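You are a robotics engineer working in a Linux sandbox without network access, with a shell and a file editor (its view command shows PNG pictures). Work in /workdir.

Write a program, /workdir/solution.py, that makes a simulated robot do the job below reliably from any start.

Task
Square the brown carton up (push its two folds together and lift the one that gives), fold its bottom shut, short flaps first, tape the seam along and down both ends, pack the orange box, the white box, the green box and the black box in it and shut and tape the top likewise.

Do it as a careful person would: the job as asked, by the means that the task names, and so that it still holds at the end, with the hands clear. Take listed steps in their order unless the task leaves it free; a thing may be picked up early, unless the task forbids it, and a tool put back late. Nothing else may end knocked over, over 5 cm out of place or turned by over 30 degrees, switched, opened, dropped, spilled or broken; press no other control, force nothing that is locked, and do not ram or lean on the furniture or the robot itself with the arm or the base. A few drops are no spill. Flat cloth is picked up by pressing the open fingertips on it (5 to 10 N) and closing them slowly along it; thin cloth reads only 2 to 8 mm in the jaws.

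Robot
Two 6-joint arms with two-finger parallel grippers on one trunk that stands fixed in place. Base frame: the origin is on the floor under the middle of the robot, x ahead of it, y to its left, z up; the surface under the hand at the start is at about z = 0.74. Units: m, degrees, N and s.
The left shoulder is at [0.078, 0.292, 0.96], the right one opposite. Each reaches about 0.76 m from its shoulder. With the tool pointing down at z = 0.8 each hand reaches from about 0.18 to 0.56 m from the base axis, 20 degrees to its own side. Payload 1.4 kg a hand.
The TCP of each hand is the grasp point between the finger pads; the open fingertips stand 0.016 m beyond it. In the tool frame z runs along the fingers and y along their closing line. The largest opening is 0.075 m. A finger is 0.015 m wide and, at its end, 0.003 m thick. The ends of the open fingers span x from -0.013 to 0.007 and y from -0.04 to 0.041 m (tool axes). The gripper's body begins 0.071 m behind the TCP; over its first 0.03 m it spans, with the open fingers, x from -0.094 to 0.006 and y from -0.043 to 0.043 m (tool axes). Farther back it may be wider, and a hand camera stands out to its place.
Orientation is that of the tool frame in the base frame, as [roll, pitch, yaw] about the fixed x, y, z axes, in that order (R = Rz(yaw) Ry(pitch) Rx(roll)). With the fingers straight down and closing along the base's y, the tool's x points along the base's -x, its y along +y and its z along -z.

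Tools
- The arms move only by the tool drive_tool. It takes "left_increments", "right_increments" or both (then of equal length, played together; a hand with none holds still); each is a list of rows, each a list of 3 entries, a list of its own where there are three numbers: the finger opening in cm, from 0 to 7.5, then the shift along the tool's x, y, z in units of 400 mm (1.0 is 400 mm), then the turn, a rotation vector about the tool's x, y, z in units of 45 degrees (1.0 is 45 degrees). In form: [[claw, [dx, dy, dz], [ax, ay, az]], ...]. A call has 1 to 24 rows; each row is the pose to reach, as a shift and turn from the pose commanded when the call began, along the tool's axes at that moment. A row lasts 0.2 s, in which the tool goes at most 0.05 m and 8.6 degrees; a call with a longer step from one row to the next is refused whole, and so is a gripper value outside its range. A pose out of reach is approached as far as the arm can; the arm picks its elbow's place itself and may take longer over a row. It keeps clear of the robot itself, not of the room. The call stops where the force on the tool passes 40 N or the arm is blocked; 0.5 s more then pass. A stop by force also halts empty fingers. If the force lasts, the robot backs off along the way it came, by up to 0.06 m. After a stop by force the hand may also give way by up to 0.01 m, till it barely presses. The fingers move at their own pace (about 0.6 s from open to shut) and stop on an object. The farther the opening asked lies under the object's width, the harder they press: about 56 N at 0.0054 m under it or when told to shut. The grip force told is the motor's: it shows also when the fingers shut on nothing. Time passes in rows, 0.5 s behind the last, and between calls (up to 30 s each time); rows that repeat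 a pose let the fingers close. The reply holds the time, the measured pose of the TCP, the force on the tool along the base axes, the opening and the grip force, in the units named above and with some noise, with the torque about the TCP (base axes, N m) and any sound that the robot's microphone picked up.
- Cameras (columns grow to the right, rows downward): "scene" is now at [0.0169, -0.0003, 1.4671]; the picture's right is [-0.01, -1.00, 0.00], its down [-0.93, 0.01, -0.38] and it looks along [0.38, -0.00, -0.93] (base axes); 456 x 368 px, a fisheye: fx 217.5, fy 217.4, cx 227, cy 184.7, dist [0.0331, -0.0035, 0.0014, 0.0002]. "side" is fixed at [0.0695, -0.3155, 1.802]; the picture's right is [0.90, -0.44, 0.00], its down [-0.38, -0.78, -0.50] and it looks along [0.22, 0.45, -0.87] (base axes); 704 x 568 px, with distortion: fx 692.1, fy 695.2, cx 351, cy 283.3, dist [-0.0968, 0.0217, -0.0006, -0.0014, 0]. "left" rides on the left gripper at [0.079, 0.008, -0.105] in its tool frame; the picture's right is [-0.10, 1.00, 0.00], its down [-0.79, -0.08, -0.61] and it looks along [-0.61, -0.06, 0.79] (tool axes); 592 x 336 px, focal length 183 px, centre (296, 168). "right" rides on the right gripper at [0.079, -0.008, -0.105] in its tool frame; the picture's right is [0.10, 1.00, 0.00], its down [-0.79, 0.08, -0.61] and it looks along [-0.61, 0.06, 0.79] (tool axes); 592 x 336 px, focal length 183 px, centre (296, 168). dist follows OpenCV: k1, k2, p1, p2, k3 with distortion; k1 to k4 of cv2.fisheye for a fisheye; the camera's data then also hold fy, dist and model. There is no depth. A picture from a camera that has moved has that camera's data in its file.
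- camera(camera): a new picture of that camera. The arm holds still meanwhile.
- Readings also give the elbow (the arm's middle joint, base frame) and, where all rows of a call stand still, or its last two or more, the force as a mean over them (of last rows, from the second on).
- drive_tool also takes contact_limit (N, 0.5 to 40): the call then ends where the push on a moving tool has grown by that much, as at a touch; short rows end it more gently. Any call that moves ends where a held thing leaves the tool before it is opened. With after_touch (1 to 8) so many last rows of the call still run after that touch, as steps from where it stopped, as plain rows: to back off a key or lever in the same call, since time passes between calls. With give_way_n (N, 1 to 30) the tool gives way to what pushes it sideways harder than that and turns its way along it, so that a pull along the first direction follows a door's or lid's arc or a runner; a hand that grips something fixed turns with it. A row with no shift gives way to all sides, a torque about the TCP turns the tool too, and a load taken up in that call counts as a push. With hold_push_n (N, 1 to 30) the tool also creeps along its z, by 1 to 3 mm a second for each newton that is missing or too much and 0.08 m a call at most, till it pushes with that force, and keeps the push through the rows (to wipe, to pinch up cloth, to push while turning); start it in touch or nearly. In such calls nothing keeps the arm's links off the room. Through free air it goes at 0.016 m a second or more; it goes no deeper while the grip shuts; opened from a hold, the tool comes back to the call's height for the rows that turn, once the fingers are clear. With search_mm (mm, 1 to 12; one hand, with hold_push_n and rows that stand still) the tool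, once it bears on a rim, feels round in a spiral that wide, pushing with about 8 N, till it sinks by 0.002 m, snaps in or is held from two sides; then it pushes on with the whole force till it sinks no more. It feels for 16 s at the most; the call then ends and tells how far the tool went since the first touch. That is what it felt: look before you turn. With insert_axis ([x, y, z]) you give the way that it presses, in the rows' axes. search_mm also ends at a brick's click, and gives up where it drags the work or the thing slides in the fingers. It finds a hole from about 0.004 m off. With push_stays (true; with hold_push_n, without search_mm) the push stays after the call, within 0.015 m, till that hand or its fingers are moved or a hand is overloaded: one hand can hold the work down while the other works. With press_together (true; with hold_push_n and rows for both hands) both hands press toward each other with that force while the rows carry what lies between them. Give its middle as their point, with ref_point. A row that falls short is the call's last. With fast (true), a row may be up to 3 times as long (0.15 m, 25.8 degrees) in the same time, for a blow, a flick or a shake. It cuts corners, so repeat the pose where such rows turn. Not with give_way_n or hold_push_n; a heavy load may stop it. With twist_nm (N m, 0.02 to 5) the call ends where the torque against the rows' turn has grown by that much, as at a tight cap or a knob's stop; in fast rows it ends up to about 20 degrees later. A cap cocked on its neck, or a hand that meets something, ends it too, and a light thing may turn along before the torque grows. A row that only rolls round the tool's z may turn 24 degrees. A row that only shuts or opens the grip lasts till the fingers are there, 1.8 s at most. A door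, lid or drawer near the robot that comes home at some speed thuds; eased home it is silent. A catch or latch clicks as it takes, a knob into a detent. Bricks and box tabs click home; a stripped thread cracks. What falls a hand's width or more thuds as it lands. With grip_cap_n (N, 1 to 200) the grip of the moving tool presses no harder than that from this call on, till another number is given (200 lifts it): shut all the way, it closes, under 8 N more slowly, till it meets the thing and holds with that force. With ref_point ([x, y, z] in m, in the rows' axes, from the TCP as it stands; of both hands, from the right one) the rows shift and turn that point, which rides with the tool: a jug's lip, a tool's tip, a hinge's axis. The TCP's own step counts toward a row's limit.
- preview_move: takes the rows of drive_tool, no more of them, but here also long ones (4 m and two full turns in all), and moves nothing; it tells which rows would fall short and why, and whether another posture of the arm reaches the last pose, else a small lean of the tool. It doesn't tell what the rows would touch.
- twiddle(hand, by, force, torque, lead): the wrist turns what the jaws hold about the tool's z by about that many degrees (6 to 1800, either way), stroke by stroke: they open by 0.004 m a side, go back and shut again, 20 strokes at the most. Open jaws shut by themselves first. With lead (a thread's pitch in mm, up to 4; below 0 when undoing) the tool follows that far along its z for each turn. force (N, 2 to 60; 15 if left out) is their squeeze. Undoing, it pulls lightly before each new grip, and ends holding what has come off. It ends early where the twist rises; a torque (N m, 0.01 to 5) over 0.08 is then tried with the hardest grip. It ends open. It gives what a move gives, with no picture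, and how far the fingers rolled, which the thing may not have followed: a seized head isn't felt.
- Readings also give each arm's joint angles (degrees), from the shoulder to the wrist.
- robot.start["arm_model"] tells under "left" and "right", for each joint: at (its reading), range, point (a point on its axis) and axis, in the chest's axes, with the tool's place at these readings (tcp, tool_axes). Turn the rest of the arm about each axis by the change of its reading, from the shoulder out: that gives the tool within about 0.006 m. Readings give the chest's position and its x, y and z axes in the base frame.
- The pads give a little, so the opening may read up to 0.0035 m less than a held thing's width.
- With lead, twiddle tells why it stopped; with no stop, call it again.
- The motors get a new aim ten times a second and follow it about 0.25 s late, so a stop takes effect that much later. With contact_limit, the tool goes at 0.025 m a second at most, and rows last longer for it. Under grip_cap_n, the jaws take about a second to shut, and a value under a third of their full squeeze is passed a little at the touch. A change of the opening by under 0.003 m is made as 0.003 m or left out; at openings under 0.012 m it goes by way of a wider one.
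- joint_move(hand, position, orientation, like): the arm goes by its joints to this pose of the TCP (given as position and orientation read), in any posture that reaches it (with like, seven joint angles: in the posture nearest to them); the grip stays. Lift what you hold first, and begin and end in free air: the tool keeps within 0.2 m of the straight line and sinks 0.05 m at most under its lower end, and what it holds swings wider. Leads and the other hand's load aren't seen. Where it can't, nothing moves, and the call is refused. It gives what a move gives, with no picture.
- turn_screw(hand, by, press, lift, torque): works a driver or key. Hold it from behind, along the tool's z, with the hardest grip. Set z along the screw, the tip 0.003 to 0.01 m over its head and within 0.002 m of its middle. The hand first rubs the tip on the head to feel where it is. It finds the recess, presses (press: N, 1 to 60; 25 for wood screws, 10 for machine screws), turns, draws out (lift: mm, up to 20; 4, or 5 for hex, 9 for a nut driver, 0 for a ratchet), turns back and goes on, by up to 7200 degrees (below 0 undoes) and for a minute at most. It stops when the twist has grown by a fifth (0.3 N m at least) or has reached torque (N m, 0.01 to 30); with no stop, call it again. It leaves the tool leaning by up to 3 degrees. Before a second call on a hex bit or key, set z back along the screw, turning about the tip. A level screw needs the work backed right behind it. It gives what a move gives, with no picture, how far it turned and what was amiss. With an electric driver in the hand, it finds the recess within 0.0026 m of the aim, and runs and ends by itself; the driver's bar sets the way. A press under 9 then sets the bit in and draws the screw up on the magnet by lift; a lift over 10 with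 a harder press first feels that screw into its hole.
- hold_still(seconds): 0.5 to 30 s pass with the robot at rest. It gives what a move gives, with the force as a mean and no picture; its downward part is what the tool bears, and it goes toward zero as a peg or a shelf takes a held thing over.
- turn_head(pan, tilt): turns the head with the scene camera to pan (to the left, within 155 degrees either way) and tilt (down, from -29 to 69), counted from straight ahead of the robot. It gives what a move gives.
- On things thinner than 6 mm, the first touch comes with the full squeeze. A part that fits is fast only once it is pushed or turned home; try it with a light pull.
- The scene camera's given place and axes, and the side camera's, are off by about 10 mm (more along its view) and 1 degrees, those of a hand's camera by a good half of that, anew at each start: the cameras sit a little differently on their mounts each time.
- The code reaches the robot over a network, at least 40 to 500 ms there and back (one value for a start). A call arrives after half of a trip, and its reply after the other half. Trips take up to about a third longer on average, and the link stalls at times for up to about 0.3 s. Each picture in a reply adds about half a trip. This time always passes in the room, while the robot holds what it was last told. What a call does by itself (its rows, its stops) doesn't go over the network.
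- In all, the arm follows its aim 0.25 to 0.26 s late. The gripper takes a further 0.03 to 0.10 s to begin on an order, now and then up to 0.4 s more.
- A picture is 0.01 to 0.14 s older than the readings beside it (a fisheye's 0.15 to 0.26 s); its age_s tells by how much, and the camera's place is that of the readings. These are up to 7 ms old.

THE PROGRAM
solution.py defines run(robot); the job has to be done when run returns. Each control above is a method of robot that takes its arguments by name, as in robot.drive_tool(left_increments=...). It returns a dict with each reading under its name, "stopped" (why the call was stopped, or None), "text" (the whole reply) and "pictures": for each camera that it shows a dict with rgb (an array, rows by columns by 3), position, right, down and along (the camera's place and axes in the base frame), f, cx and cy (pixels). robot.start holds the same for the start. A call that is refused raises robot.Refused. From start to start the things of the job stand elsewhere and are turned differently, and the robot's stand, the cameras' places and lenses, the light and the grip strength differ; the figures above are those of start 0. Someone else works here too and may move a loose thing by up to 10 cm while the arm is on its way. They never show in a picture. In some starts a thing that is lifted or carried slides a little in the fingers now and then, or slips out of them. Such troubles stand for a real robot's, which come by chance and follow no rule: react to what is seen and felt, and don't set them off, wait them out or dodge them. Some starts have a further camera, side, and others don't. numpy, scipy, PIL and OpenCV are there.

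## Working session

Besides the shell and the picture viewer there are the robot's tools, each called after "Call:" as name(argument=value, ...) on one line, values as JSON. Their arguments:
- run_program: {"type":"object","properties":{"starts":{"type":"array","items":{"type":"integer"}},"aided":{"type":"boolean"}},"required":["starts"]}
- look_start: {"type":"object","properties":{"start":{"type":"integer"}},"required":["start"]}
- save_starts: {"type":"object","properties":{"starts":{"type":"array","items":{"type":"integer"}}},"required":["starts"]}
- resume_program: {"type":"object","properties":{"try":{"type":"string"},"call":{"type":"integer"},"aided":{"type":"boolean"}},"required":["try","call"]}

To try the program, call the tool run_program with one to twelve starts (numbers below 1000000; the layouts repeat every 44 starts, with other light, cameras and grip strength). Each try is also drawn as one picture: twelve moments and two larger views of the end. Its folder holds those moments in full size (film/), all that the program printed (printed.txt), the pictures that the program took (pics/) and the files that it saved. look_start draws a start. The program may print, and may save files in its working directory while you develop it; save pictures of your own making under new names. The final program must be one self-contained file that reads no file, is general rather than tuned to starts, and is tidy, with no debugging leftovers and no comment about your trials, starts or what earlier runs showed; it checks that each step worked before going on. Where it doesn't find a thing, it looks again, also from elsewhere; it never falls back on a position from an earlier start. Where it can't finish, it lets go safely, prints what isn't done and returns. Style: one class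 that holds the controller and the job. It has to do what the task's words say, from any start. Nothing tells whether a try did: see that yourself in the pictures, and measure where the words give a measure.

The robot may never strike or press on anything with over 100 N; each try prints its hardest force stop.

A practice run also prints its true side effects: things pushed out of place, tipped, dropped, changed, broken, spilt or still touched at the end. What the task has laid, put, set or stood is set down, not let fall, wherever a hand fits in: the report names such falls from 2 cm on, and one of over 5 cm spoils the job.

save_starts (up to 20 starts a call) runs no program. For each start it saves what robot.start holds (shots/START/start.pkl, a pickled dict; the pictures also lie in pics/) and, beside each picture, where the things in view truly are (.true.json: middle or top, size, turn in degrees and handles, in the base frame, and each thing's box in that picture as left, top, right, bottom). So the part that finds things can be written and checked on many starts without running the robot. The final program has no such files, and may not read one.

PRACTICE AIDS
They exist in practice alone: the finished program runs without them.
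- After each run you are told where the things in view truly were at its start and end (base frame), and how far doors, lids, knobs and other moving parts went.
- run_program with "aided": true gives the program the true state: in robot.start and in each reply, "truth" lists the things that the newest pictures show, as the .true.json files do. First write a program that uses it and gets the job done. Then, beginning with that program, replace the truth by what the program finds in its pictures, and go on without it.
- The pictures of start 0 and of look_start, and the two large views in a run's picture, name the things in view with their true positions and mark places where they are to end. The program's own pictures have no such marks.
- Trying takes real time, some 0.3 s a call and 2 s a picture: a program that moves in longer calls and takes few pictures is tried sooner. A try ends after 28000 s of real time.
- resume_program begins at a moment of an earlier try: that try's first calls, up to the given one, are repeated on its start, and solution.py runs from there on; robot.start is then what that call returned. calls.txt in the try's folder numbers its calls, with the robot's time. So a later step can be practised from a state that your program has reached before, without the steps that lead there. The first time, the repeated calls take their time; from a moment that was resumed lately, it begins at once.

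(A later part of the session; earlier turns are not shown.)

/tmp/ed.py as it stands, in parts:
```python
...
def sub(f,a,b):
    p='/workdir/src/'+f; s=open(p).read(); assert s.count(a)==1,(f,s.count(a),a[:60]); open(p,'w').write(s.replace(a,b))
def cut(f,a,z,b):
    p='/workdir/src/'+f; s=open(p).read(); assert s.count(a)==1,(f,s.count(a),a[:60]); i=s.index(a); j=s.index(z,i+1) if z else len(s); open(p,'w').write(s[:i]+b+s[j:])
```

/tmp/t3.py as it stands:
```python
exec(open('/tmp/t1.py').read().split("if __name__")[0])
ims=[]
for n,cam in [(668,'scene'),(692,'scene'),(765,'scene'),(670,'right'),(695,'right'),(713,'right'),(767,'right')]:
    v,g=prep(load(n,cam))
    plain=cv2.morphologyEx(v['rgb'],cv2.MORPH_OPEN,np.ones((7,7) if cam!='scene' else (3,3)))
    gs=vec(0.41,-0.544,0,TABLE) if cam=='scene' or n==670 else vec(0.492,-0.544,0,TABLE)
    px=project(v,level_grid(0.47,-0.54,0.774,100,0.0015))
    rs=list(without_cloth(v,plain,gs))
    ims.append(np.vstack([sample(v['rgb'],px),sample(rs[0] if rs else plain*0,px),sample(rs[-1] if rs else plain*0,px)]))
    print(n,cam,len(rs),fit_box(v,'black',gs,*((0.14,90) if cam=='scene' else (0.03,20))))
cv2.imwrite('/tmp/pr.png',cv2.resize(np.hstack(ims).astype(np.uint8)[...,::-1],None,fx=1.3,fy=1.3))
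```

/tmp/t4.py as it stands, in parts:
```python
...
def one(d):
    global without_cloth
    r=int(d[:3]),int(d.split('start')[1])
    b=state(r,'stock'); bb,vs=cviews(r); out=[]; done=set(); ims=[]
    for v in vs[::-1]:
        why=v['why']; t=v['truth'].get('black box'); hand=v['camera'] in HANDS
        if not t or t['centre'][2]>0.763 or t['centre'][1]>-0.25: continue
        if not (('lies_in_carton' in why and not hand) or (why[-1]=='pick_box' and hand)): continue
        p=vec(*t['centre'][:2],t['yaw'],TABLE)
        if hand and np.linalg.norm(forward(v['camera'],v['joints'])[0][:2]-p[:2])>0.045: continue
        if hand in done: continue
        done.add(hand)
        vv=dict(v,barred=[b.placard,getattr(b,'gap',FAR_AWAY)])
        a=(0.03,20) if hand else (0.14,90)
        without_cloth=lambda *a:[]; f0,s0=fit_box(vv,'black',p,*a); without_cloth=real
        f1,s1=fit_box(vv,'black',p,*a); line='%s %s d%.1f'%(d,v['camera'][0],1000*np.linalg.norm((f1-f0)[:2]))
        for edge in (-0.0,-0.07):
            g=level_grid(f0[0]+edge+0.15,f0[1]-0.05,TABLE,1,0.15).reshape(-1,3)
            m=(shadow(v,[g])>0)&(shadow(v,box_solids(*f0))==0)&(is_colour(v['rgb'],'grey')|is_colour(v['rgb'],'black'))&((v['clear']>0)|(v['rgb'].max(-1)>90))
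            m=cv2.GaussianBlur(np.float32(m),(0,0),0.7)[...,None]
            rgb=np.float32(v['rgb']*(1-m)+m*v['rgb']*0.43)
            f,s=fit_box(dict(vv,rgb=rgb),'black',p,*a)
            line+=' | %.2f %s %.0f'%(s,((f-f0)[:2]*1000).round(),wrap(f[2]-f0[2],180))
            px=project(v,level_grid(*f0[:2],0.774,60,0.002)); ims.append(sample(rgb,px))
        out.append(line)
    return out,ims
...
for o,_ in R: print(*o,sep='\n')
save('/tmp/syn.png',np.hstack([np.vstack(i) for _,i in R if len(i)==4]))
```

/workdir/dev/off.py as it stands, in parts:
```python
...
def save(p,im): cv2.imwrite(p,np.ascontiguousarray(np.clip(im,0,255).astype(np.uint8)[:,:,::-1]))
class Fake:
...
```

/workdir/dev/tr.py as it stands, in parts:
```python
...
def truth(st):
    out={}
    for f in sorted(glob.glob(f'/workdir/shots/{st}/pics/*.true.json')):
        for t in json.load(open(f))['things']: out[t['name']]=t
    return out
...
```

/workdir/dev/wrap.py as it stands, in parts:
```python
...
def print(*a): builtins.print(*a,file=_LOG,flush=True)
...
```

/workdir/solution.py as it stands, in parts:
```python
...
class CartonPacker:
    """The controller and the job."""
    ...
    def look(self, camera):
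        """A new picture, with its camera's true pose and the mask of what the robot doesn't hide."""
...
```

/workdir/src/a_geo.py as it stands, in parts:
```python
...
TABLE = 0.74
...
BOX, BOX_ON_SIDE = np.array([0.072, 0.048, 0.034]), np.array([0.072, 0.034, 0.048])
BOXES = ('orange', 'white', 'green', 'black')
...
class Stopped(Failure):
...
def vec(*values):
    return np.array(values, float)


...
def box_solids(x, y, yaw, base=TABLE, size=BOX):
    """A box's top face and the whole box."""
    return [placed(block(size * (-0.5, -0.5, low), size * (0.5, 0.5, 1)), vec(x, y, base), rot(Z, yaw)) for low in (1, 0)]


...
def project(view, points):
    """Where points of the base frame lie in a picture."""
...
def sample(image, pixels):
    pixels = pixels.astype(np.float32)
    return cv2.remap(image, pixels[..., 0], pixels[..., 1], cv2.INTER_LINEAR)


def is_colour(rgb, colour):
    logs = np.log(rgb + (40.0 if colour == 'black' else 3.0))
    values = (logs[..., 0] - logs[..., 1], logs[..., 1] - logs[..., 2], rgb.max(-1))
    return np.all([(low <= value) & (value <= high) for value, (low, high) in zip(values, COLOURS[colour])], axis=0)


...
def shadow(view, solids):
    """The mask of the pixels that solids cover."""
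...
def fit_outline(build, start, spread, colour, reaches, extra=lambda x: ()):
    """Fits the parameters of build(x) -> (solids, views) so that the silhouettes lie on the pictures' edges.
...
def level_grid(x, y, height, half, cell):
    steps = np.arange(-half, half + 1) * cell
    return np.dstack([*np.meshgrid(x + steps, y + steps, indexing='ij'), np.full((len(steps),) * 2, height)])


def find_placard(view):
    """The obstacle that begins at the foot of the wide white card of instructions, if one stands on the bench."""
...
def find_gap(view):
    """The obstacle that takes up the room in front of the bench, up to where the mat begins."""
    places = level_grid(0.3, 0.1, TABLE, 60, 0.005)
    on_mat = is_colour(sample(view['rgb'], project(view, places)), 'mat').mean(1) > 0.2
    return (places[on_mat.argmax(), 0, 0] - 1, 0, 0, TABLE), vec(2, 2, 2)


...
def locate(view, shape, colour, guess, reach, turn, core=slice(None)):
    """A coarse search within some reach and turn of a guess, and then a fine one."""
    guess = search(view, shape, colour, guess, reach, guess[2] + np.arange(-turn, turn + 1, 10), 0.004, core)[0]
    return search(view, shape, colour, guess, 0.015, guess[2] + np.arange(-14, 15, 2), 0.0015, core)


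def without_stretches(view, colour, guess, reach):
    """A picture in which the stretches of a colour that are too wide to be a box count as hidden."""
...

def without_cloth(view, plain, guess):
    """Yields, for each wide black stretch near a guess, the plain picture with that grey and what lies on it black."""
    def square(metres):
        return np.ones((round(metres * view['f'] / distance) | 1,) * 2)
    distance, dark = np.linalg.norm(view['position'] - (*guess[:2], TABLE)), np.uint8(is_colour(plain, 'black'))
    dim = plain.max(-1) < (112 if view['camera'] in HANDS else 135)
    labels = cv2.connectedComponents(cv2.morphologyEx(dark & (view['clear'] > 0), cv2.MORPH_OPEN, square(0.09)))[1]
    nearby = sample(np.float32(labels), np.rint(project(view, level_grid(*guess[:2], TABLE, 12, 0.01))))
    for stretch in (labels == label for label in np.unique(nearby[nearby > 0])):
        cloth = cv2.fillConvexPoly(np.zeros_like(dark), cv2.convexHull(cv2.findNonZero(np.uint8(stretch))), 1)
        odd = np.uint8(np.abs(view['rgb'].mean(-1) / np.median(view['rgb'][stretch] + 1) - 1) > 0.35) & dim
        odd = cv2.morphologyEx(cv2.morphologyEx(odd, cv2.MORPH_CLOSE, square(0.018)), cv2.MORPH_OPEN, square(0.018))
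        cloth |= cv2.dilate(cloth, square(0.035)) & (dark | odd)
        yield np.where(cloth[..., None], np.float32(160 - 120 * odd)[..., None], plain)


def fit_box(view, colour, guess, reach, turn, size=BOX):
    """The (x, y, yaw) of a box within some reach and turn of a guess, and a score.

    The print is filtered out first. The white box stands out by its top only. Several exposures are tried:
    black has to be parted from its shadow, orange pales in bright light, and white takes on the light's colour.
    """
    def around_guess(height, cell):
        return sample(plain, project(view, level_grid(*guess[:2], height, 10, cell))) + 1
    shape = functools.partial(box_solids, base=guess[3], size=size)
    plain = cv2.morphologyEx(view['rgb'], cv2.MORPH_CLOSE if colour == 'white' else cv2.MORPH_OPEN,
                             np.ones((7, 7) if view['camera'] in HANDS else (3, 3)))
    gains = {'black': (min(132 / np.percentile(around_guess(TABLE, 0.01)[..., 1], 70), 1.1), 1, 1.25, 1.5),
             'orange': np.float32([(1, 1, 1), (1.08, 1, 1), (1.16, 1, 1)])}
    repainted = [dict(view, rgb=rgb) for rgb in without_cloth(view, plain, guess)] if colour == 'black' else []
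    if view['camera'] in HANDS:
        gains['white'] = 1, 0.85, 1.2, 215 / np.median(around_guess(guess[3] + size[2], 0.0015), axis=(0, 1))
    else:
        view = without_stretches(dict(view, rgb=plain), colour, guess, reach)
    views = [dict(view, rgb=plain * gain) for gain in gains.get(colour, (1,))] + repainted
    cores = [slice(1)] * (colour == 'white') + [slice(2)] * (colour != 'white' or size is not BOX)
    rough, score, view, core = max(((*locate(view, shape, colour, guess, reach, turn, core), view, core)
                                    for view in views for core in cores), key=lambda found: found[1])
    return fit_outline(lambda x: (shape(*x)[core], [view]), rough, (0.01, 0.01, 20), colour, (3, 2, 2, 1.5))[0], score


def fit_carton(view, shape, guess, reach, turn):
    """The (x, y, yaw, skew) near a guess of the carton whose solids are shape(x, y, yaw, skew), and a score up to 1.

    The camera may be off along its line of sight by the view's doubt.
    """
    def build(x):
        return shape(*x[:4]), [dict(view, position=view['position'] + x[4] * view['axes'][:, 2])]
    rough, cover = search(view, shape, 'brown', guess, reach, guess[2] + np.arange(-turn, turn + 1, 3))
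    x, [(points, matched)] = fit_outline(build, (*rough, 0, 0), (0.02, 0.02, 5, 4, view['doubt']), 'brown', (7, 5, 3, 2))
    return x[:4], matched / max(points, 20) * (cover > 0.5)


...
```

View /tmp/syn.png

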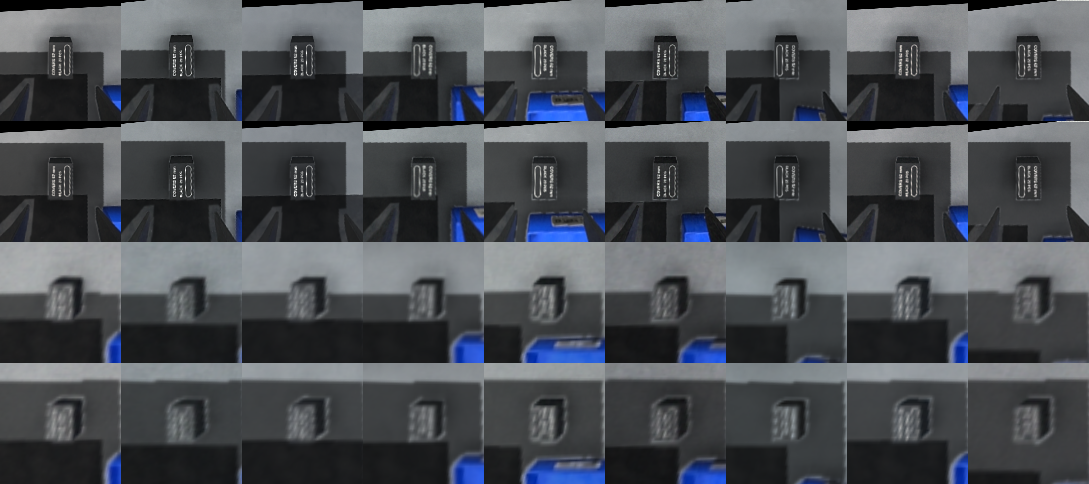

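```bash
cd /workdir; python3 - <<'E'
s=open('/tmp/t4.py').read()
a=s.index("            m=(shadow(v,[g])"); b=s.index("            f,s=fit_box(dict")
s=s[:a]+'''            G=v['rgb'].mean(-1); bench=np.median(sample(G,project(v,level_grid(f0[0]-0.03,f0[1]-0.075,TABLE,3,0.005))))
            inner=cv2.erode(shadow(v,box_solids(*f0)),np.ones((3,3) if hand else (1,1)))>0
            m=(shadow(v,[g])>0)&~inner&(np.ptp(v['rgb'],axis=-1)<30)
            cap=np.float32(0.43*bench)
            rgb=np.where(m[...,None],np.minimum(v['rgb'],cap*(1+0.04*cv2.GaussianBlur(np.random.randn(*G.shape)*8,(0,0),3)))[...,None] if 0 else np.minimum(v['rgb'],(cap*(1+0.3*cv2.GaussianBlur(np.random.randn(*G.shape),(0,0),3)))[...,None]),v['rgb']).astype(np.float32)
'''+s[b:]
s=s.replace("np.minimum(v['rgb'],cap*(1+0.04*cv2.GaussianBlur(np.random.randn(*G.shape)*8,(0,0),3)))[...,None] if 0 else ","")
s=s.replace("without_cloth=lambda *a:[]; f0,s0=fit_box(vv,'black',p,*a); without_cloth=real\n        f1,s1=fit_box(vv,'black',p,*a); line='%s %s d%.1f'%(d,v['camera'][0],1000*np.linalg.norm((f1-f0)[:2]))","f0,s0=fit_box(vv,'black',p,*a); line='%s %s'%(d,v['camera'][0])")
s=s.replace("ims.append(sample(rgb,px))","""rs=list(without_cloth(dict(vv,rgb=rgb),cv2.morphologyEx(rgb,cv2.MORPH_OPEN,np.ones((7,7) if hand else (3,3))),p)); ims.append(np.vstack([sample(rgb,px),sample(rs[0] if rs else rgb*0,px)]))""")
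s=s.replace("save('/tmp/syn.png',np.hstack([np.vstack(i) for _,i in R if len(i)==4]))","save('/tmp/syn.png',cv2.resize(np.hstack([np.vstack(i) for _,i in R if len(i)==4]),None,fx=1.4,fy=1.4))")
open('/tmp/t4.py','w').write(s)
E
time timeout 200 python3 /tmp/t4.py
```

```text
093_start307 r | 0.64 [-7. -2.] -5 | 0.48 [-6. -3.] 2
093_start307 s | 0.85 [-1. -1.] -2 | 0.89 [-3.  0.] -2
093_start308 s | 0.89 [ 1. -1.] -2 | 0.90 [ 1. -2.] 2
093_start309 r | 0.71 [-3.  4.] 6 | 0.86 [-0. -0.] 0
093_start309 s | 0.78 [ 1. -2.] 1 | 0.86 [ 2. -2.] -5
093_start310 r | 0.55 [-5.  6.] -1 | 0.46 [-5. -5.] 1
093_start310 s | 0.85 [-1. -1.] 2 | 0.89 [-1. -0.] -1
093_start312 r | 0.63 [-9.  3.] 2 | 0.68 [-7. -2.] -12
093_start312 s | 0.81 [ 0. -1.] 2 | 0.90 [ 1. -1.] 1
093_start313 r | 0.83 [-0.  1.] 1 | 0.75 [-2. -0.] 1
093_start313 s | 0.69 [ 1. -1.] -3 | 0.93 [ 3. -1.] -3
093_start317 r | 0.57 [-2.  7.] 1 | 0.74 [-0. -2.] 4
093_start317 s | 0.75 [ 1. -1.] 3 | 0.88 [ 2. -1.] 3
093_start321 r | 0.58 [-15.  -6.] -1 | 0.66 [-16.   1.] 9
093_start321 s | 0.83 [ 0. -2.] 4 | 0.88 [ 0. -0.] -1
093_start325 r | 0.61 [-6. -1.] -4 | 0.57 [-5. -3.] 3
093_start325 s | 0.85 [-0.  0.] -0 | 0.93 [-2.  1.] -0
093_start330 r | 0.64 [-9.  3.] 2 | 0.69 [-10.  -3.] 12
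093_start330 s | 0.81 [ 1. -3.] 4 | 0.94 [0. 0.] -0
real	0m38.110s
user	1m2.310s
sys	0m8.843s
```

View /tmp/syn.png

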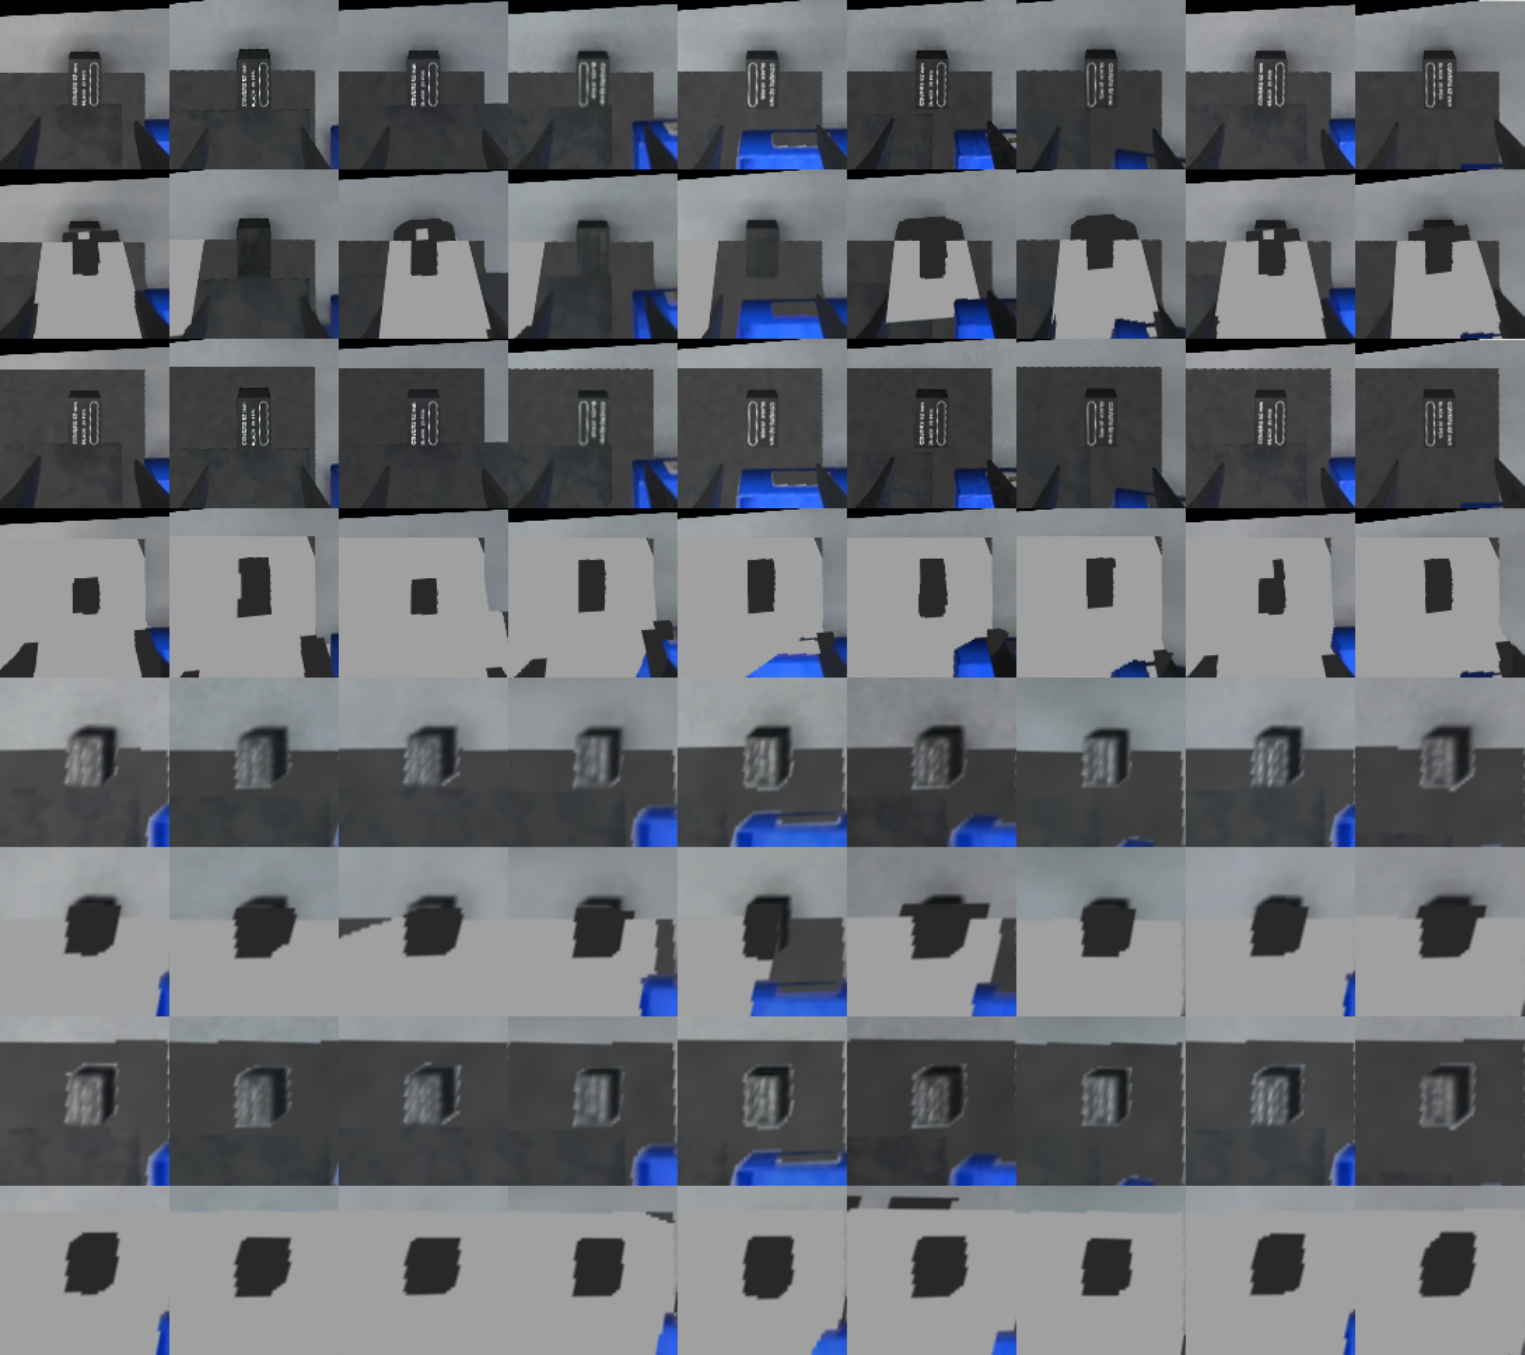

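```bash
cd /workdir; cat > /tmp/e2.py <<'E'
exec(open('/workdir/dev/ed.py').read())
cut('a_geo.py','def without_cloth','def fit_box','''def without_cloth(view, plain, guess):
    """Yields, for each wide black stretch near a guess, the plain picture with that grey and a box on it black.

    The box shows by its print, which is sharp from close by and a pale blur from afar, and by its darker sides.
    """
    def square(metres):
        return np.ones((round(metres * view['f'] / distance) | 1,) * 2)
    distance, dark = np.linalg.norm(view['position'] - (*guess[:2], TABLE)), np.uint8(is_colour(plain, 'black'))
    grey, close = view['rgb'].mean(-1), view['camera'] in HANDS
    labels = cv2.connectedComponents(cv2.morphologyEx(dark & (view['clear'] > 0), cv2.MORPH_OPEN, square(0.075)))[1]
    nearby = sample(np.float32(labels), np.rint(project(view, level_grid(*guess[:2], TABLE, 12, 0.01))))
    for stretch in (labels == label for label in np.unique(nearby[nearby > 0])):
        tone = np.median(grey[stretch])
        printed = (grey > (plain.mean(-1) + 30 if close else 1.35 * tone)) & (plain.max(-1) < 135)
        box = cv2.morphologyEx(np.uint8(printed | (grey < 0.65 * tone)), cv2.MORPH_CLOSE, square(0.018 + 0.012 * close))
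        box = cv2.morphologyEx(box, cv2.MORPH_OPEN, square(0.018))
        cloth = cv2.fillConvexPoly(np.zeros_like(dark), cv2.convexHull(cv2.findNonZero(np.uint8(stretch))), 1)
        cloth |= cv2.dilate(cloth, square(0.035 + 0.1 * close)) & (dark | box)
        yield np.where(cloth[..., None], np.float32(160 - 120 * box)[..., None], plain)


''')
E
python3 /tmp/e2.py; python3 /tmp/t3.py; sed -i "s/line='%s %s'%(d,v\['camera'\]\[0\])/line='%s %s %.2f %s'%(d,v['camera'][0],s0,((f0-p[:3])[:2]*1000).round())/" /tmp/t4.py; time timeout 200 python3 /tmp/t4.py
```

```text
668 scene 1 (array([ 0.41938643, -0.56373519, -0.18216223]), np.float32(0.8891485))
692 scene 1 (array([ 0.49587475, -0.56256085, -4.351683  ]), np.float32(0.8383357))
765 scene 1 (array([ 0.49588858, -0.56258372, -4.3497496 ]), np.float32(0.8300555))
670 right 1 (array([ 0.41180295, -0.54632725,  1.20000765]), np.float32(0.75189006))
695 right 1 (array([ 0.48419823, -0.54717977, -0.99990118]), np.float32(0.7456339))
713 right 1 (array([ 0.49134391, -0.54669319,  0.58620725]), np.float32(0.71783787))
767 right 1 (array([ 0.48926717, -0.54473794,  1.40781308]), np.float32(0.69626695))
093_start307 r 0.78 [-4. -1.] | 0.74 [-1. -3.] 0 | 0.82 [-0. -1.] -3
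093_start307 s 0.77 [ 3. -2.] | 0.83 [-0. -1.] -3 | 0.89 [-3.  0.] -2
093_start308 s 0.90 [-10.  -4.] | 0.89 [ 1. -1.] -2 | 0.84 [ 1. -2.] 1
093_start309 r 0.81 [ 0. -2.] | 0.84 [2. 0.] -2 | 0.88 [ 0. -0.] -1
093_start309 s 0.77 [-2. -1.] | 0.78 [ 1. -2.] 1 | 0.86 [ 2. -2.] -5
093_start310 r 0.73 [-9. -6.] | 0.73 [2. 4.] -15 | 0.81 [-0. -1.] -0
093_start310 s 0.76 [-2.  5.] | 0.85 [-1. -2.] 3 | 0.89 [-1. -0.] -1
093_start312 r 0.74 [ 2. -1.] | 0.72 [-6. -6.] -0 | 0.72 [-6. -6.] -0
093_start312 s 0.78 [ 3. -3.] | 0.80 [ 0. -1.] 2 | 0.90 [ 1. -1.] 1
093_start313 r 0.93 [-1. -1.] | 0.73 [1. 1.] 1 | 0.65 [ 1. -1.] 9
093_start313 s 0.90 [-0. -1.] | 0.84 [ 2. -1.] -2 | 0.93 [ 3. -1.] -3
093_start317 r 0.85 [-2. -3.] | 0.74 [-0. -2.] -5 | 0.71 [ 1. -4.] 1
093_start317 s 0.87 [-5.  1.] | 0.75 [ 1. -1.] 3 | 0.88 [ 2. -1.] 3
093_start321 r 0.87 [0. 2.] | 0.75 [-4.  3.] 1 | 0.75 [-4.  3.] 1
093_start321 s 0.85 [-3.  3.] | 0.83 [ 0. -2.] 4 | 0.88 [ 0. -0.] -1
093_start325 r 0.76 [-6. -3.] | 0.81 [-1. -0.] -0 | 0.88 [0. 0.] -0
093_start325 s 0.80 [ 0. -1.] | 0.85 [-0.  0.] -0 | 0.93 [-2.  1.] -0
093_start330 r 0.94 [0. 1.] | 0.78 [-4.  3.] 2 | 0.74 [-4. -7.] -0
093_start330 s 0.93 [-3. -1.] | 0.81 [ 1. -3.] 4 | 0.94 [0. 0.] -0
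real	0m36.342s
user	1m0.201s
sys	0m8.497s
```

View /tmp/syn.png

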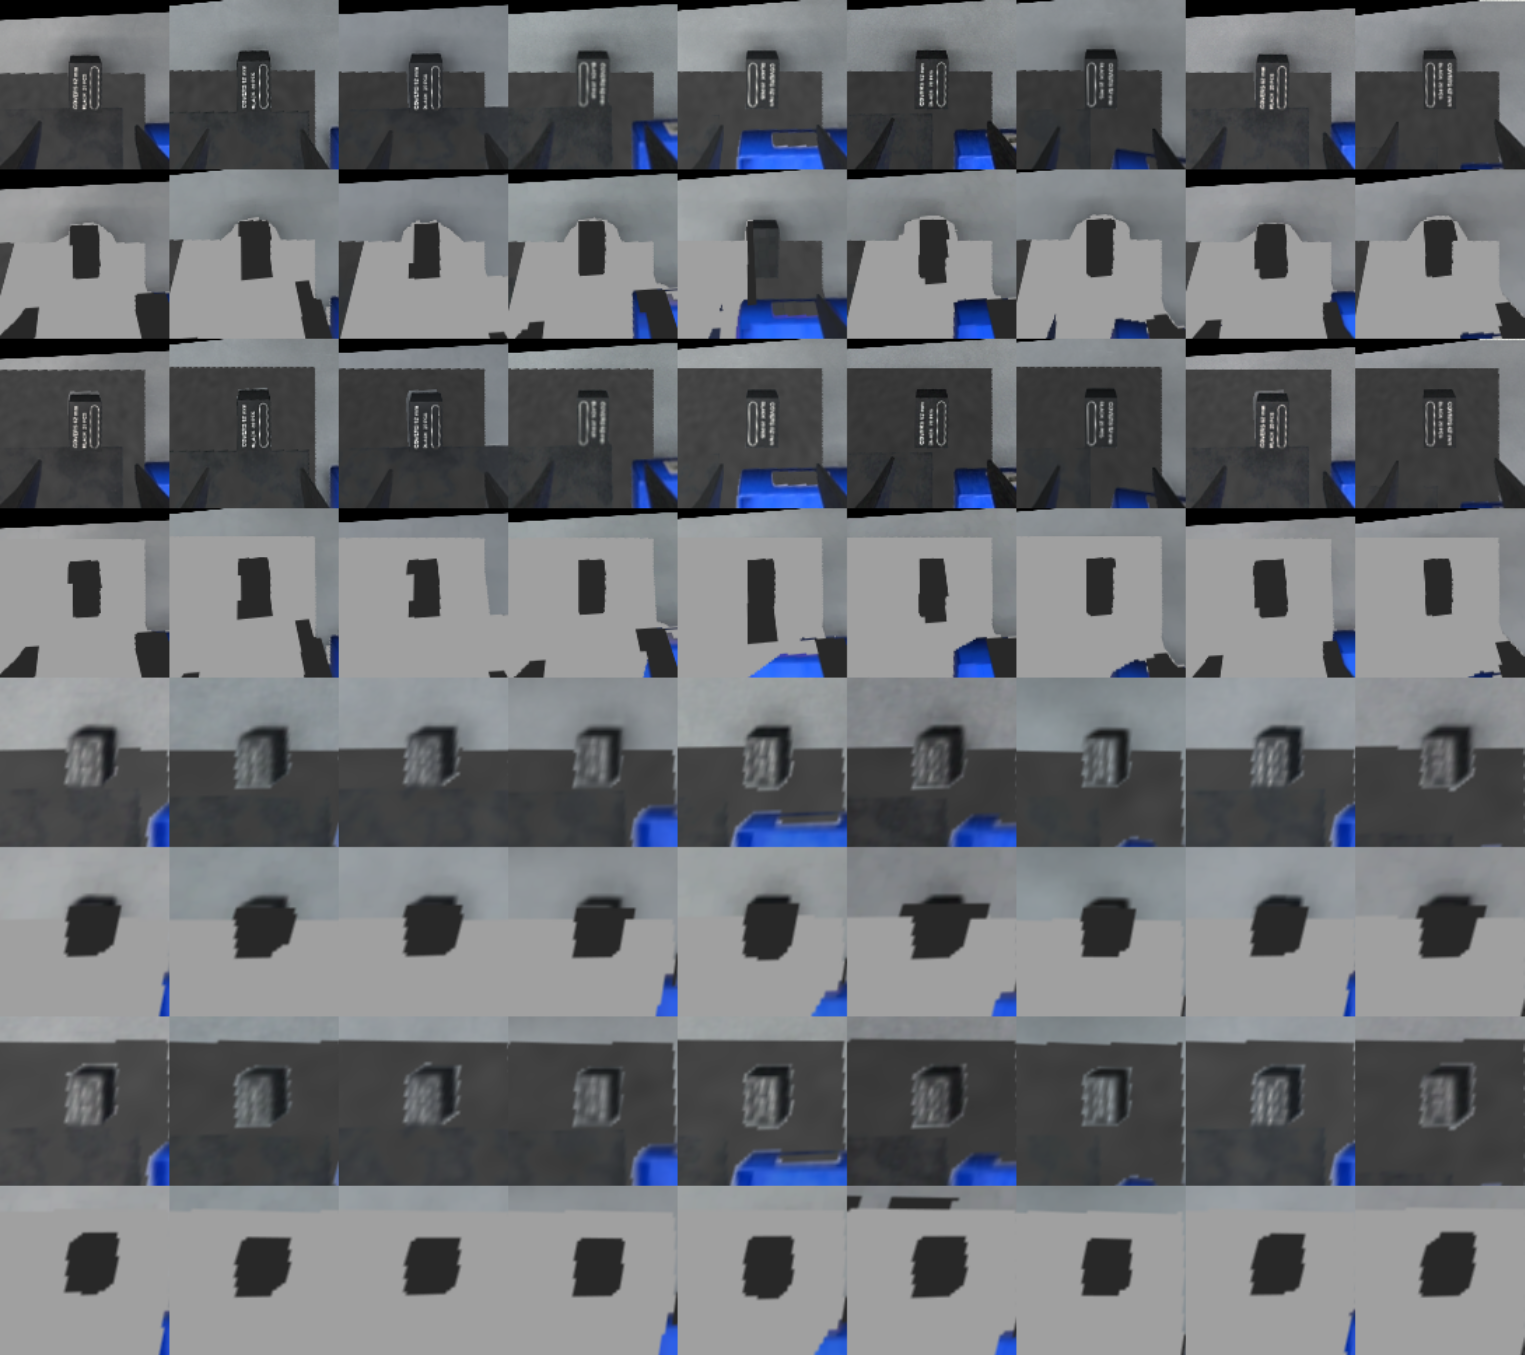

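```bash
cd /workdir; cat > /tmp/e4.py <<'E'
exec(open('/workdir/dev/ed.py').read())
cut('a_geo.py',"    repainted = [dict(view, rgb=rgb)","def fit_carton",'''    if view['camera'] in HANDS:
        gains['white'] = 1, 0.85, 1.2, 215 / np.median(around_guess(guess[3] + size[2], 0.0015), axis=(0, 1))
    masked = view if view['camera'] in HANDS else without_stretches(dict(view, rgb=plain), colour, guess, reach)
    cores = [slice(1)] * (colour == 'white') + [slice(2)] * (colour != 'white' or size is not BOX)
    fits = located(dict(masked, rgb=plain * gain) for gain in gains.get(colour, (1,)))
    if colour == 'black' and max(fit[1] for fit in fits) < 0.62:
        fits += located(dict(view, rgb=rgb) for rgb in without_cloth(view, plain, guess))
    rough, score, view, core = max(fits, key=lambda fit: fit[1])
    return fit_outline(lambda x: (shape(*x)[core], [view]), rough, (0.01, 0.01, 20), colour, (3, 2, 2, 1.5))[0], score


''')
sub('a_geo.py','''height, 10, cell))) + 1
''','''height, 10, cell))) + 1

    def located(views):
        return [(*locate(view, shape, colour, guess, reach, turn, core), view, core) for view in views for core in cores]
''')
E
python3 /tmp/e4.py; grep -n "^def without_cloth" -A52 src/a_geo.py; python3 /tmp/t3.py; timeout 200 python3 /tmp/t4.py; cat src/*.py > /tmp/new.py; awk 'length>124' /tmp/new.py; python3 -m pyflakes /tmp/new.py; diff /tmp/final_108.py /tmp/new.py | grep -c '^[<>]'
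```

```text
498:def without_cloth(view, plain, guess):
499-    """Yields, for each wide black stretch near a guess, the plain picture with that grey and a box on it black.
500-
501-    The box shows by its print, which is sharp from close by and a pale blur from afar, and by its darker sides.
502-    """
503-    def square(metres):
504-        return np.ones((round(metres * view['f'] / distance) | 1,) * 2)
505-    distance, dark = np.linalg.norm(view['position'] - (*guess[:2], TABLE)), np.uint8(is_colour(plain, 'black'))
506-    grey, close = view['rgb'].mean(-1), view['camera'] in HANDS
507-    labels = cv2.connectedComponents(cv2.morphologyEx(dark & (view['clear'] > 0), cv2.MORPH_OPEN, square(0.075)))[1]
508-    nearby = sample(np.float32(labels), np.rint(project(view, level_grid(*guess[:2], TABLE, 12, 0.01))))
509-    for stretch in (labels == label for label in np.unique(nearby[nearby > 0])):
510-        tone = np.median(grey[stretch])
511-        printed = (grey > (plain.mean(-1) + 30 if close else 1.35 * tone)) & (plain.max(-1) < 135)
512-        box = cv2.morphologyEx(np.uint8(printed | (grey < 0.65 * tone)), cv2.MORPH_CLOSE, square(0.018 + 0.012 * close))
513-        box = cv2.morphologyEx(box, cv2.MORPH_OPEN, square(0.018))
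514-        cloth = cv2.fillConvexPoly(np.zeros_like(dark), cv2.convexHull(cv2.findNonZero(np.uint8(stretch))), 1)
515-        cloth |= cv2.dilate(cloth, square(0.035 + 0.1 * close)) & (dark | box)
516-        yield np.where(cloth[..., None], np.float32(160 - 120 * box)[..., None], plain)
517-
518-
519-def fit_box(view, colour, guess, reach, turn, size=BOX):
520-    """The (x, y, yaw) of a box within some reach and turn of a guess, and a score.
521-
522-    The print is filtered out first. The white box stands out by its top only. Several exposures are tried:
523-    black has to be parted from its shadow, orange pales in bright light, and white takes on the light's colour.
524-    """
525-    def around_guess(height, cell):
526-        return sample(plain, project(view, level_grid(*guess[:2], height, 10, cell))) + 1
527-
528-    def located(views):
529-        return [(*locate(view, shape, colour, guess, reach, turn, core), view, core) for view in views for core in cores]
530-    shape = functools.partial(box_solids, base=guess[3], size=size)
531-    plain = cv2.morphologyEx(view['rgb'], cv2.MORPH_CLOSE if colour == 'white' else cv2.MORPH_OPEN,
532-                             np.ones((7, 7) if view['camera'] in HANDS else (3, 3)))
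533-    gains = {'black': (min(132 / np.percentile(around_guess(TABLE, 0.01)[..., 1], 70), 1.1), 1, 1.25, 1.5),
534-             'orange': np.float32([(1, 1, 1), (1.08, 1, 1), (1.16, 1, 1)])}
535-    if view['camera'] in HANDS:
536-        gains['white'] = 1, 0.85, 1.2, 215 / np.median(around_guess(guess[3] + size[2], 0.0015), axis=(0, 1))
537-    masked = view if view['camera'] in HANDS else without_stretches(dict(view, rgb=plain), colour, guess, reach)
538-    cores = [slice(1)] * (colour == 'white') + [slice(2)] * (colour != 'white' or size is not BOX)
539-    fits = located(dict(masked, rgb=plain * gain) for gain in gains.get(colour, (1,)))
540-    if colour == 'black' and max(fit[1] for fit in fits) < 0.62:
541-        fits += located(dict(view, rgb=rgb) for rgb in without_cloth(view, plain, guess))
542-    rough, score, view, core = max(fits, key=lambda fit: fit[1])
543-    return fit_outline(lambda x: (shape(*x)[core], [view]), rough, (0.01, 0.01, 20), colour, (3, 2, 2, 1.5))[0], score
544-
545-
546-def fit_carton(view, shape, guess, reach, turn):
547-    """The (x, y, yaw, skew) near a guess of the carton whose solids are shape(x, y, yaw, skew), and a score up to 1.
548-
549-    The camera may be off along its line of sight by the view's doubt.
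550-    """
668 scene 1 (array([ 0.41938643, -0.56373519, -0.18216223]), np.float32(0.8891485))
692 scene 1 (array([ 0.49587475, -0.56256085, -4.351683  ]), np.float32(0.8383357))
765 scene 1 (array([ 0.49588858, -0.56258372, -4.3497496 ]), np.float32(0.8300555))
670 right 1 (array([ 0.41180295, -0.54632725,  1.20000765]), np.float32(0.75189006))
695 right 1 (array([ 0.48419823, -0.54717977, -0.99990118]), np.float32(0.7456339))
713 right 1 (array([ 0.49134391, -0.54669319,  0.58620725]), np.float32(0.71783787))
767 right 1 (array([ 0.48926717, -0.54473794,  1.40781308]), np.float32(0.69626695))
093_start307 r 0.69 [ 2. -0.] | 0.72 [-6. -4.] 1 | 0.74 [-6. -2.] 0
093_start307 s 0.77 [ 3. -2.] | 0.83 [-0. -1.] -3 | 0.89 [-3.  0.] -2
093_start308 s 0.90 [-10.  -4.] | 0.89 [ 1. -1.] -2 | 0.84 [ 1. -2.] 1
093_start309 r 0.76 [ 3. -3.] | 0.85 [-1.  0.] -0 | 0.83 [-3.  0.] 3
093_start309 s 0.77 [-2. -1.] | 0.78 [ 1. -2.] 1 | 0.86 [ 2. -2.] -5
093_start310 r 0.70 [-4. -2.] | 0.71 [-5.  0.] 11 | 0.71 [-5.  0.] 11
093_start310 s 0.76 [-2.  5.] | 0.85 [-1. -2.] 3 | 0.89 [-1. -0.] -1
093_start312 r 0.74 [ 2. -1.] | 0.72 [-6. -6.] -0 | 0.72 [-6. -6.] -0
093_start312 s 0.78 [ 2. -3.] | 0.65 [33. 78.] 1 | 0.88 [ 2. -2.] 0
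093_start313 r 0.93 [-1. -1.] | 0.87 [-0.  1.] 1 | 0.79 [-2.  1.] 1
093_start313 s 0.90 [-0. -1.] | 0.84 [ 2. -1.] -2 | 0.93 [ 3. -1.] -3
093_start317 r 0.85 [-2. -3.] | 0.78 [-1.  4.] 7 | 0.71 [ 1. -4.] 1
093_start317 s 0.87 [-5.  1.] | 0.75 [ 1. -1.] 3 | 0.88 [ 2. -1.] 3
093_start321 r 0.87 [0. 2.] | 0.77 [-4.  3.] 1 | 0.75 [-4.  3.] 1
093_start321 s 0.85 [-3.  3.] | 0.83 [ 0. -2.] 4 | 0.88 [ 0. -0.] -1
093_start325 r 0.68 [-1. -1.] | 0.72 [-5. -4.] 1 | 0.72 [-5. -3.] 3
093_start325 s 0.80 [ 0. -1.] | 0.85 [-0.  0.] -0 | 0.93 [-2.  1.] -0
093_start330 r 0.94 [0. 1.] | 0.78 [-4.  3.] 2 | 0.74 [-4. -7.] -0
093_start330 s 0.93 [-3. -1.] | 0.81 [ 1. -3.] 4 | 0.94 [0. 0.] -0
34
python3.13: No module named pyflakes
```

```bash
cd /workdir; cat > /tmp/e5.py <<'E'
exec(open('/workdir/dev/ed.py').read())
sub('a_geo.py','''    shape = functools.partial(box_solids, base=guess[3], size=size)
    plain =''','''    shape, close = functools.partial(box_solids, base=guess[3], size=size), view['camera'] in HANDS
    plain =''')
sub('a_geo.py',"np.ones((7, 7) if view['camera'] in HANDS else (3, 3)))\n    gains","np.ones((7, 7) if close else (3, 3)))\n    gains")
sub('a_geo.py',"    if view['camera'] in HANDS:\n        gains['white']","    if close:\n        gains['white']")
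sub('a_geo.py',"masked = view if view['camera'] in HANDS else","masked = view if close else")
sub('a_geo.py',"for fit in fits) < 0.62:","for fit in fits) < (0.62 if close else 0.72):")
E
python3 /tmp/e5.py; python3 /tmp/t3.py; cat src/*.py > solution.py; python3 -m py_compile solution.py; cp solution.py /tmp/final_109.py; diff /tmp/final_108.py solution.py; cat > /tmp/t5.py <<'E'
exec(open('/workdir/dev/off.py').read())
for st in (0,7,22,31):
    b=CartonPacker(Fake(st)); 
    v=b.look('scene'); T=truth(st)
    for c in BOXES:
        f,s=fit_box(dict(v,barred=[find_placard(v),find_gap(v),((0.5,0.95,0,TABLE),np.ones(3))]),c,vec(0.48,-0.03,0,TABLE),0.32,90)
        print(st,c,'%.2f'%s,((f[:2]-T[c+' box']['centre'][:2])*1000).round(),end='; ')
    print()
E
timeout 100 python3 /tmp/t5.py
```

```text
668 scene 1 (array([ 0.41938643, -0.56373519, -0.18216223]), np.float32(0.8891485))
692 scene 1 (array([ 0.49587475, -0.56256085, -4.351683  ]), np.float32(0.8383357))
765 scene 1 (array([ 0.49588858, -0.56258372, -4.3497496 ]), np.float32(0.8300555))
670 right 1 (array([ 0.41180295, -0.54632725,  1.20000765]), np.float32(0.75189006))
695 right 1 (array([ 0.48419823, -0.54717977, -0.99990118]), np.float32(0.7456339))
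713 right 1 (array([ 0.49134391, -0.54669319,  0.58620725]), np.float32(0.71783787))
767 right 1 (array([ 0.48926717, -0.54473794,  1.40781308]), np.float32(0.69626695))
497a498,518
> def without_cloth(view, plain, guess):
>     """Yields, for each wide black stretch near a guess, the plain picture with that grey and a box on it black.
> 
>     The box shows by its print, which is sharp from close by and a pale blur from afar, and by its darker sides.
>     """
>     def square(metres):
>         return np.ones((round(metres * view['f'] / distance) | 1,) * 2)
>     distance, dark = np.linalg.norm(view['position'] - (*guess[:2], TABLE)), np.uint8(is_colour(plain, 'black'))
>     grey, close = view['rgb'].mean(-1), view['camera'] in HANDS
>     labels = cv2.connectedComponents(cv2.morphologyEx(dark & (view['clear'] > 0), cv2.MORPH_OPEN, square(0.075)))[1]
>     nearby = sample(np.float32(labels), np.rint(project(view, level_grid(*guess[:2], TABLE, 12, 0.01))))
>     for stretch in (labels == label for label in np.unique(nearby[nearby > 0])):
>         tone = np.median(grey[stretch])
>         printed = (grey > (plain.mean(-1) + 30 if close else 1.35 * tone)) & (plain.max(-1) < 135)
>         box = cv2.morphologyEx(np.uint8(printed | (grey < 0.65 * tone)), cv2.MORPH_CLOSE, square(0.018 + 0.012 * close))
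>         box = cv2.morphologyEx(box, cv2.MORPH_OPEN, square(0.018))
>         cloth = cv2.fillConvexPoly(np.zeros_like(dark), cv2.convexHull(cv2.findNonZero(np.uint8(stretch))), 1)
>         cloth |= cv2.dilate(cloth, square(0.035 + 0.1 * close)) & (dark | box)
>         yield np.where(cloth[..., None], np.float32(160 - 120 * box)[..., None], plain)
> 
> 
506c527,530
<     shape = functools.partial(box_solids, base=guess[3], size=size)
---
> 
>     def located(views):
>         return [(*locate(view, shape, colour, guess, reach, turn, core), view, core) for view in views for core in cores]
>     shape, close = functools.partial(box_solids, base=guess[3], size=size), view['camera'] in HANDS
508c532
<                              np.ones((7, 7) if view['camera'] in HANDS else (3, 3)))
---
>                              np.ones((7, 7) if close else (3, 3)))
511c535
<     if view['camera'] in HANDS:
---
>     if close:
513,515c537
<     else:
<         view = without_stretches(dict(view, rgb=plain), colour, guess, reach)
<     views = [dict(view, rgb=plain * gain) for gain in gains.get(colour, (1,))]
---
>     masked = view if close else without_stretches(dict(view, rgb=plain), colour, guess, reach)
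517,518c539,542
<     rough, score, view, core = max(((*locate(view, shape, colour, guess, reach, turn, core), view, core)
<                                     for view in views for core in cores), key=lambda found: found[1])
---
>     fits = located(dict(masked, rgb=plain * gain) for gain in gains.get(colour, (1,)))
>     if colour == 'black' and max(fit[1] for fit in fits) < (0.62 if close else 0.72):
>         fits += located(dict(view, rgb=rgb) for rgb in without_cloth(view, plain, guess))
>     rough, score, view, core = max(fits, key=lambda fit: fit[1])
0 orange 0.72 [-23.  -9.]; 0 white 0.87 [-28. -10.]; 0 green 0.78 [-28.  -9.]; 0 black 0.31 [-134. -504.]; 
7 orange 0.73 [-3.  1.]; 7 white 0.84 [-8. -1.]; 7 green 0.78 [-7.  2.]; 7 black 0.72 [-8. -4.]; 
22 orange 0.38 [ 4. 14.]; 22 white 0.55 [ 43. -90.]; 22 green 0.80 [-9. 22.]; 22 black 0.39 [105. -87.]; 
31 orange 0.25 [-203.  354.]; 31 white 0.79 [-11. -17.]; 31 green 0.77 [ -8. -20.]; 31 black 0.31 [ -1. -20.]; 
```

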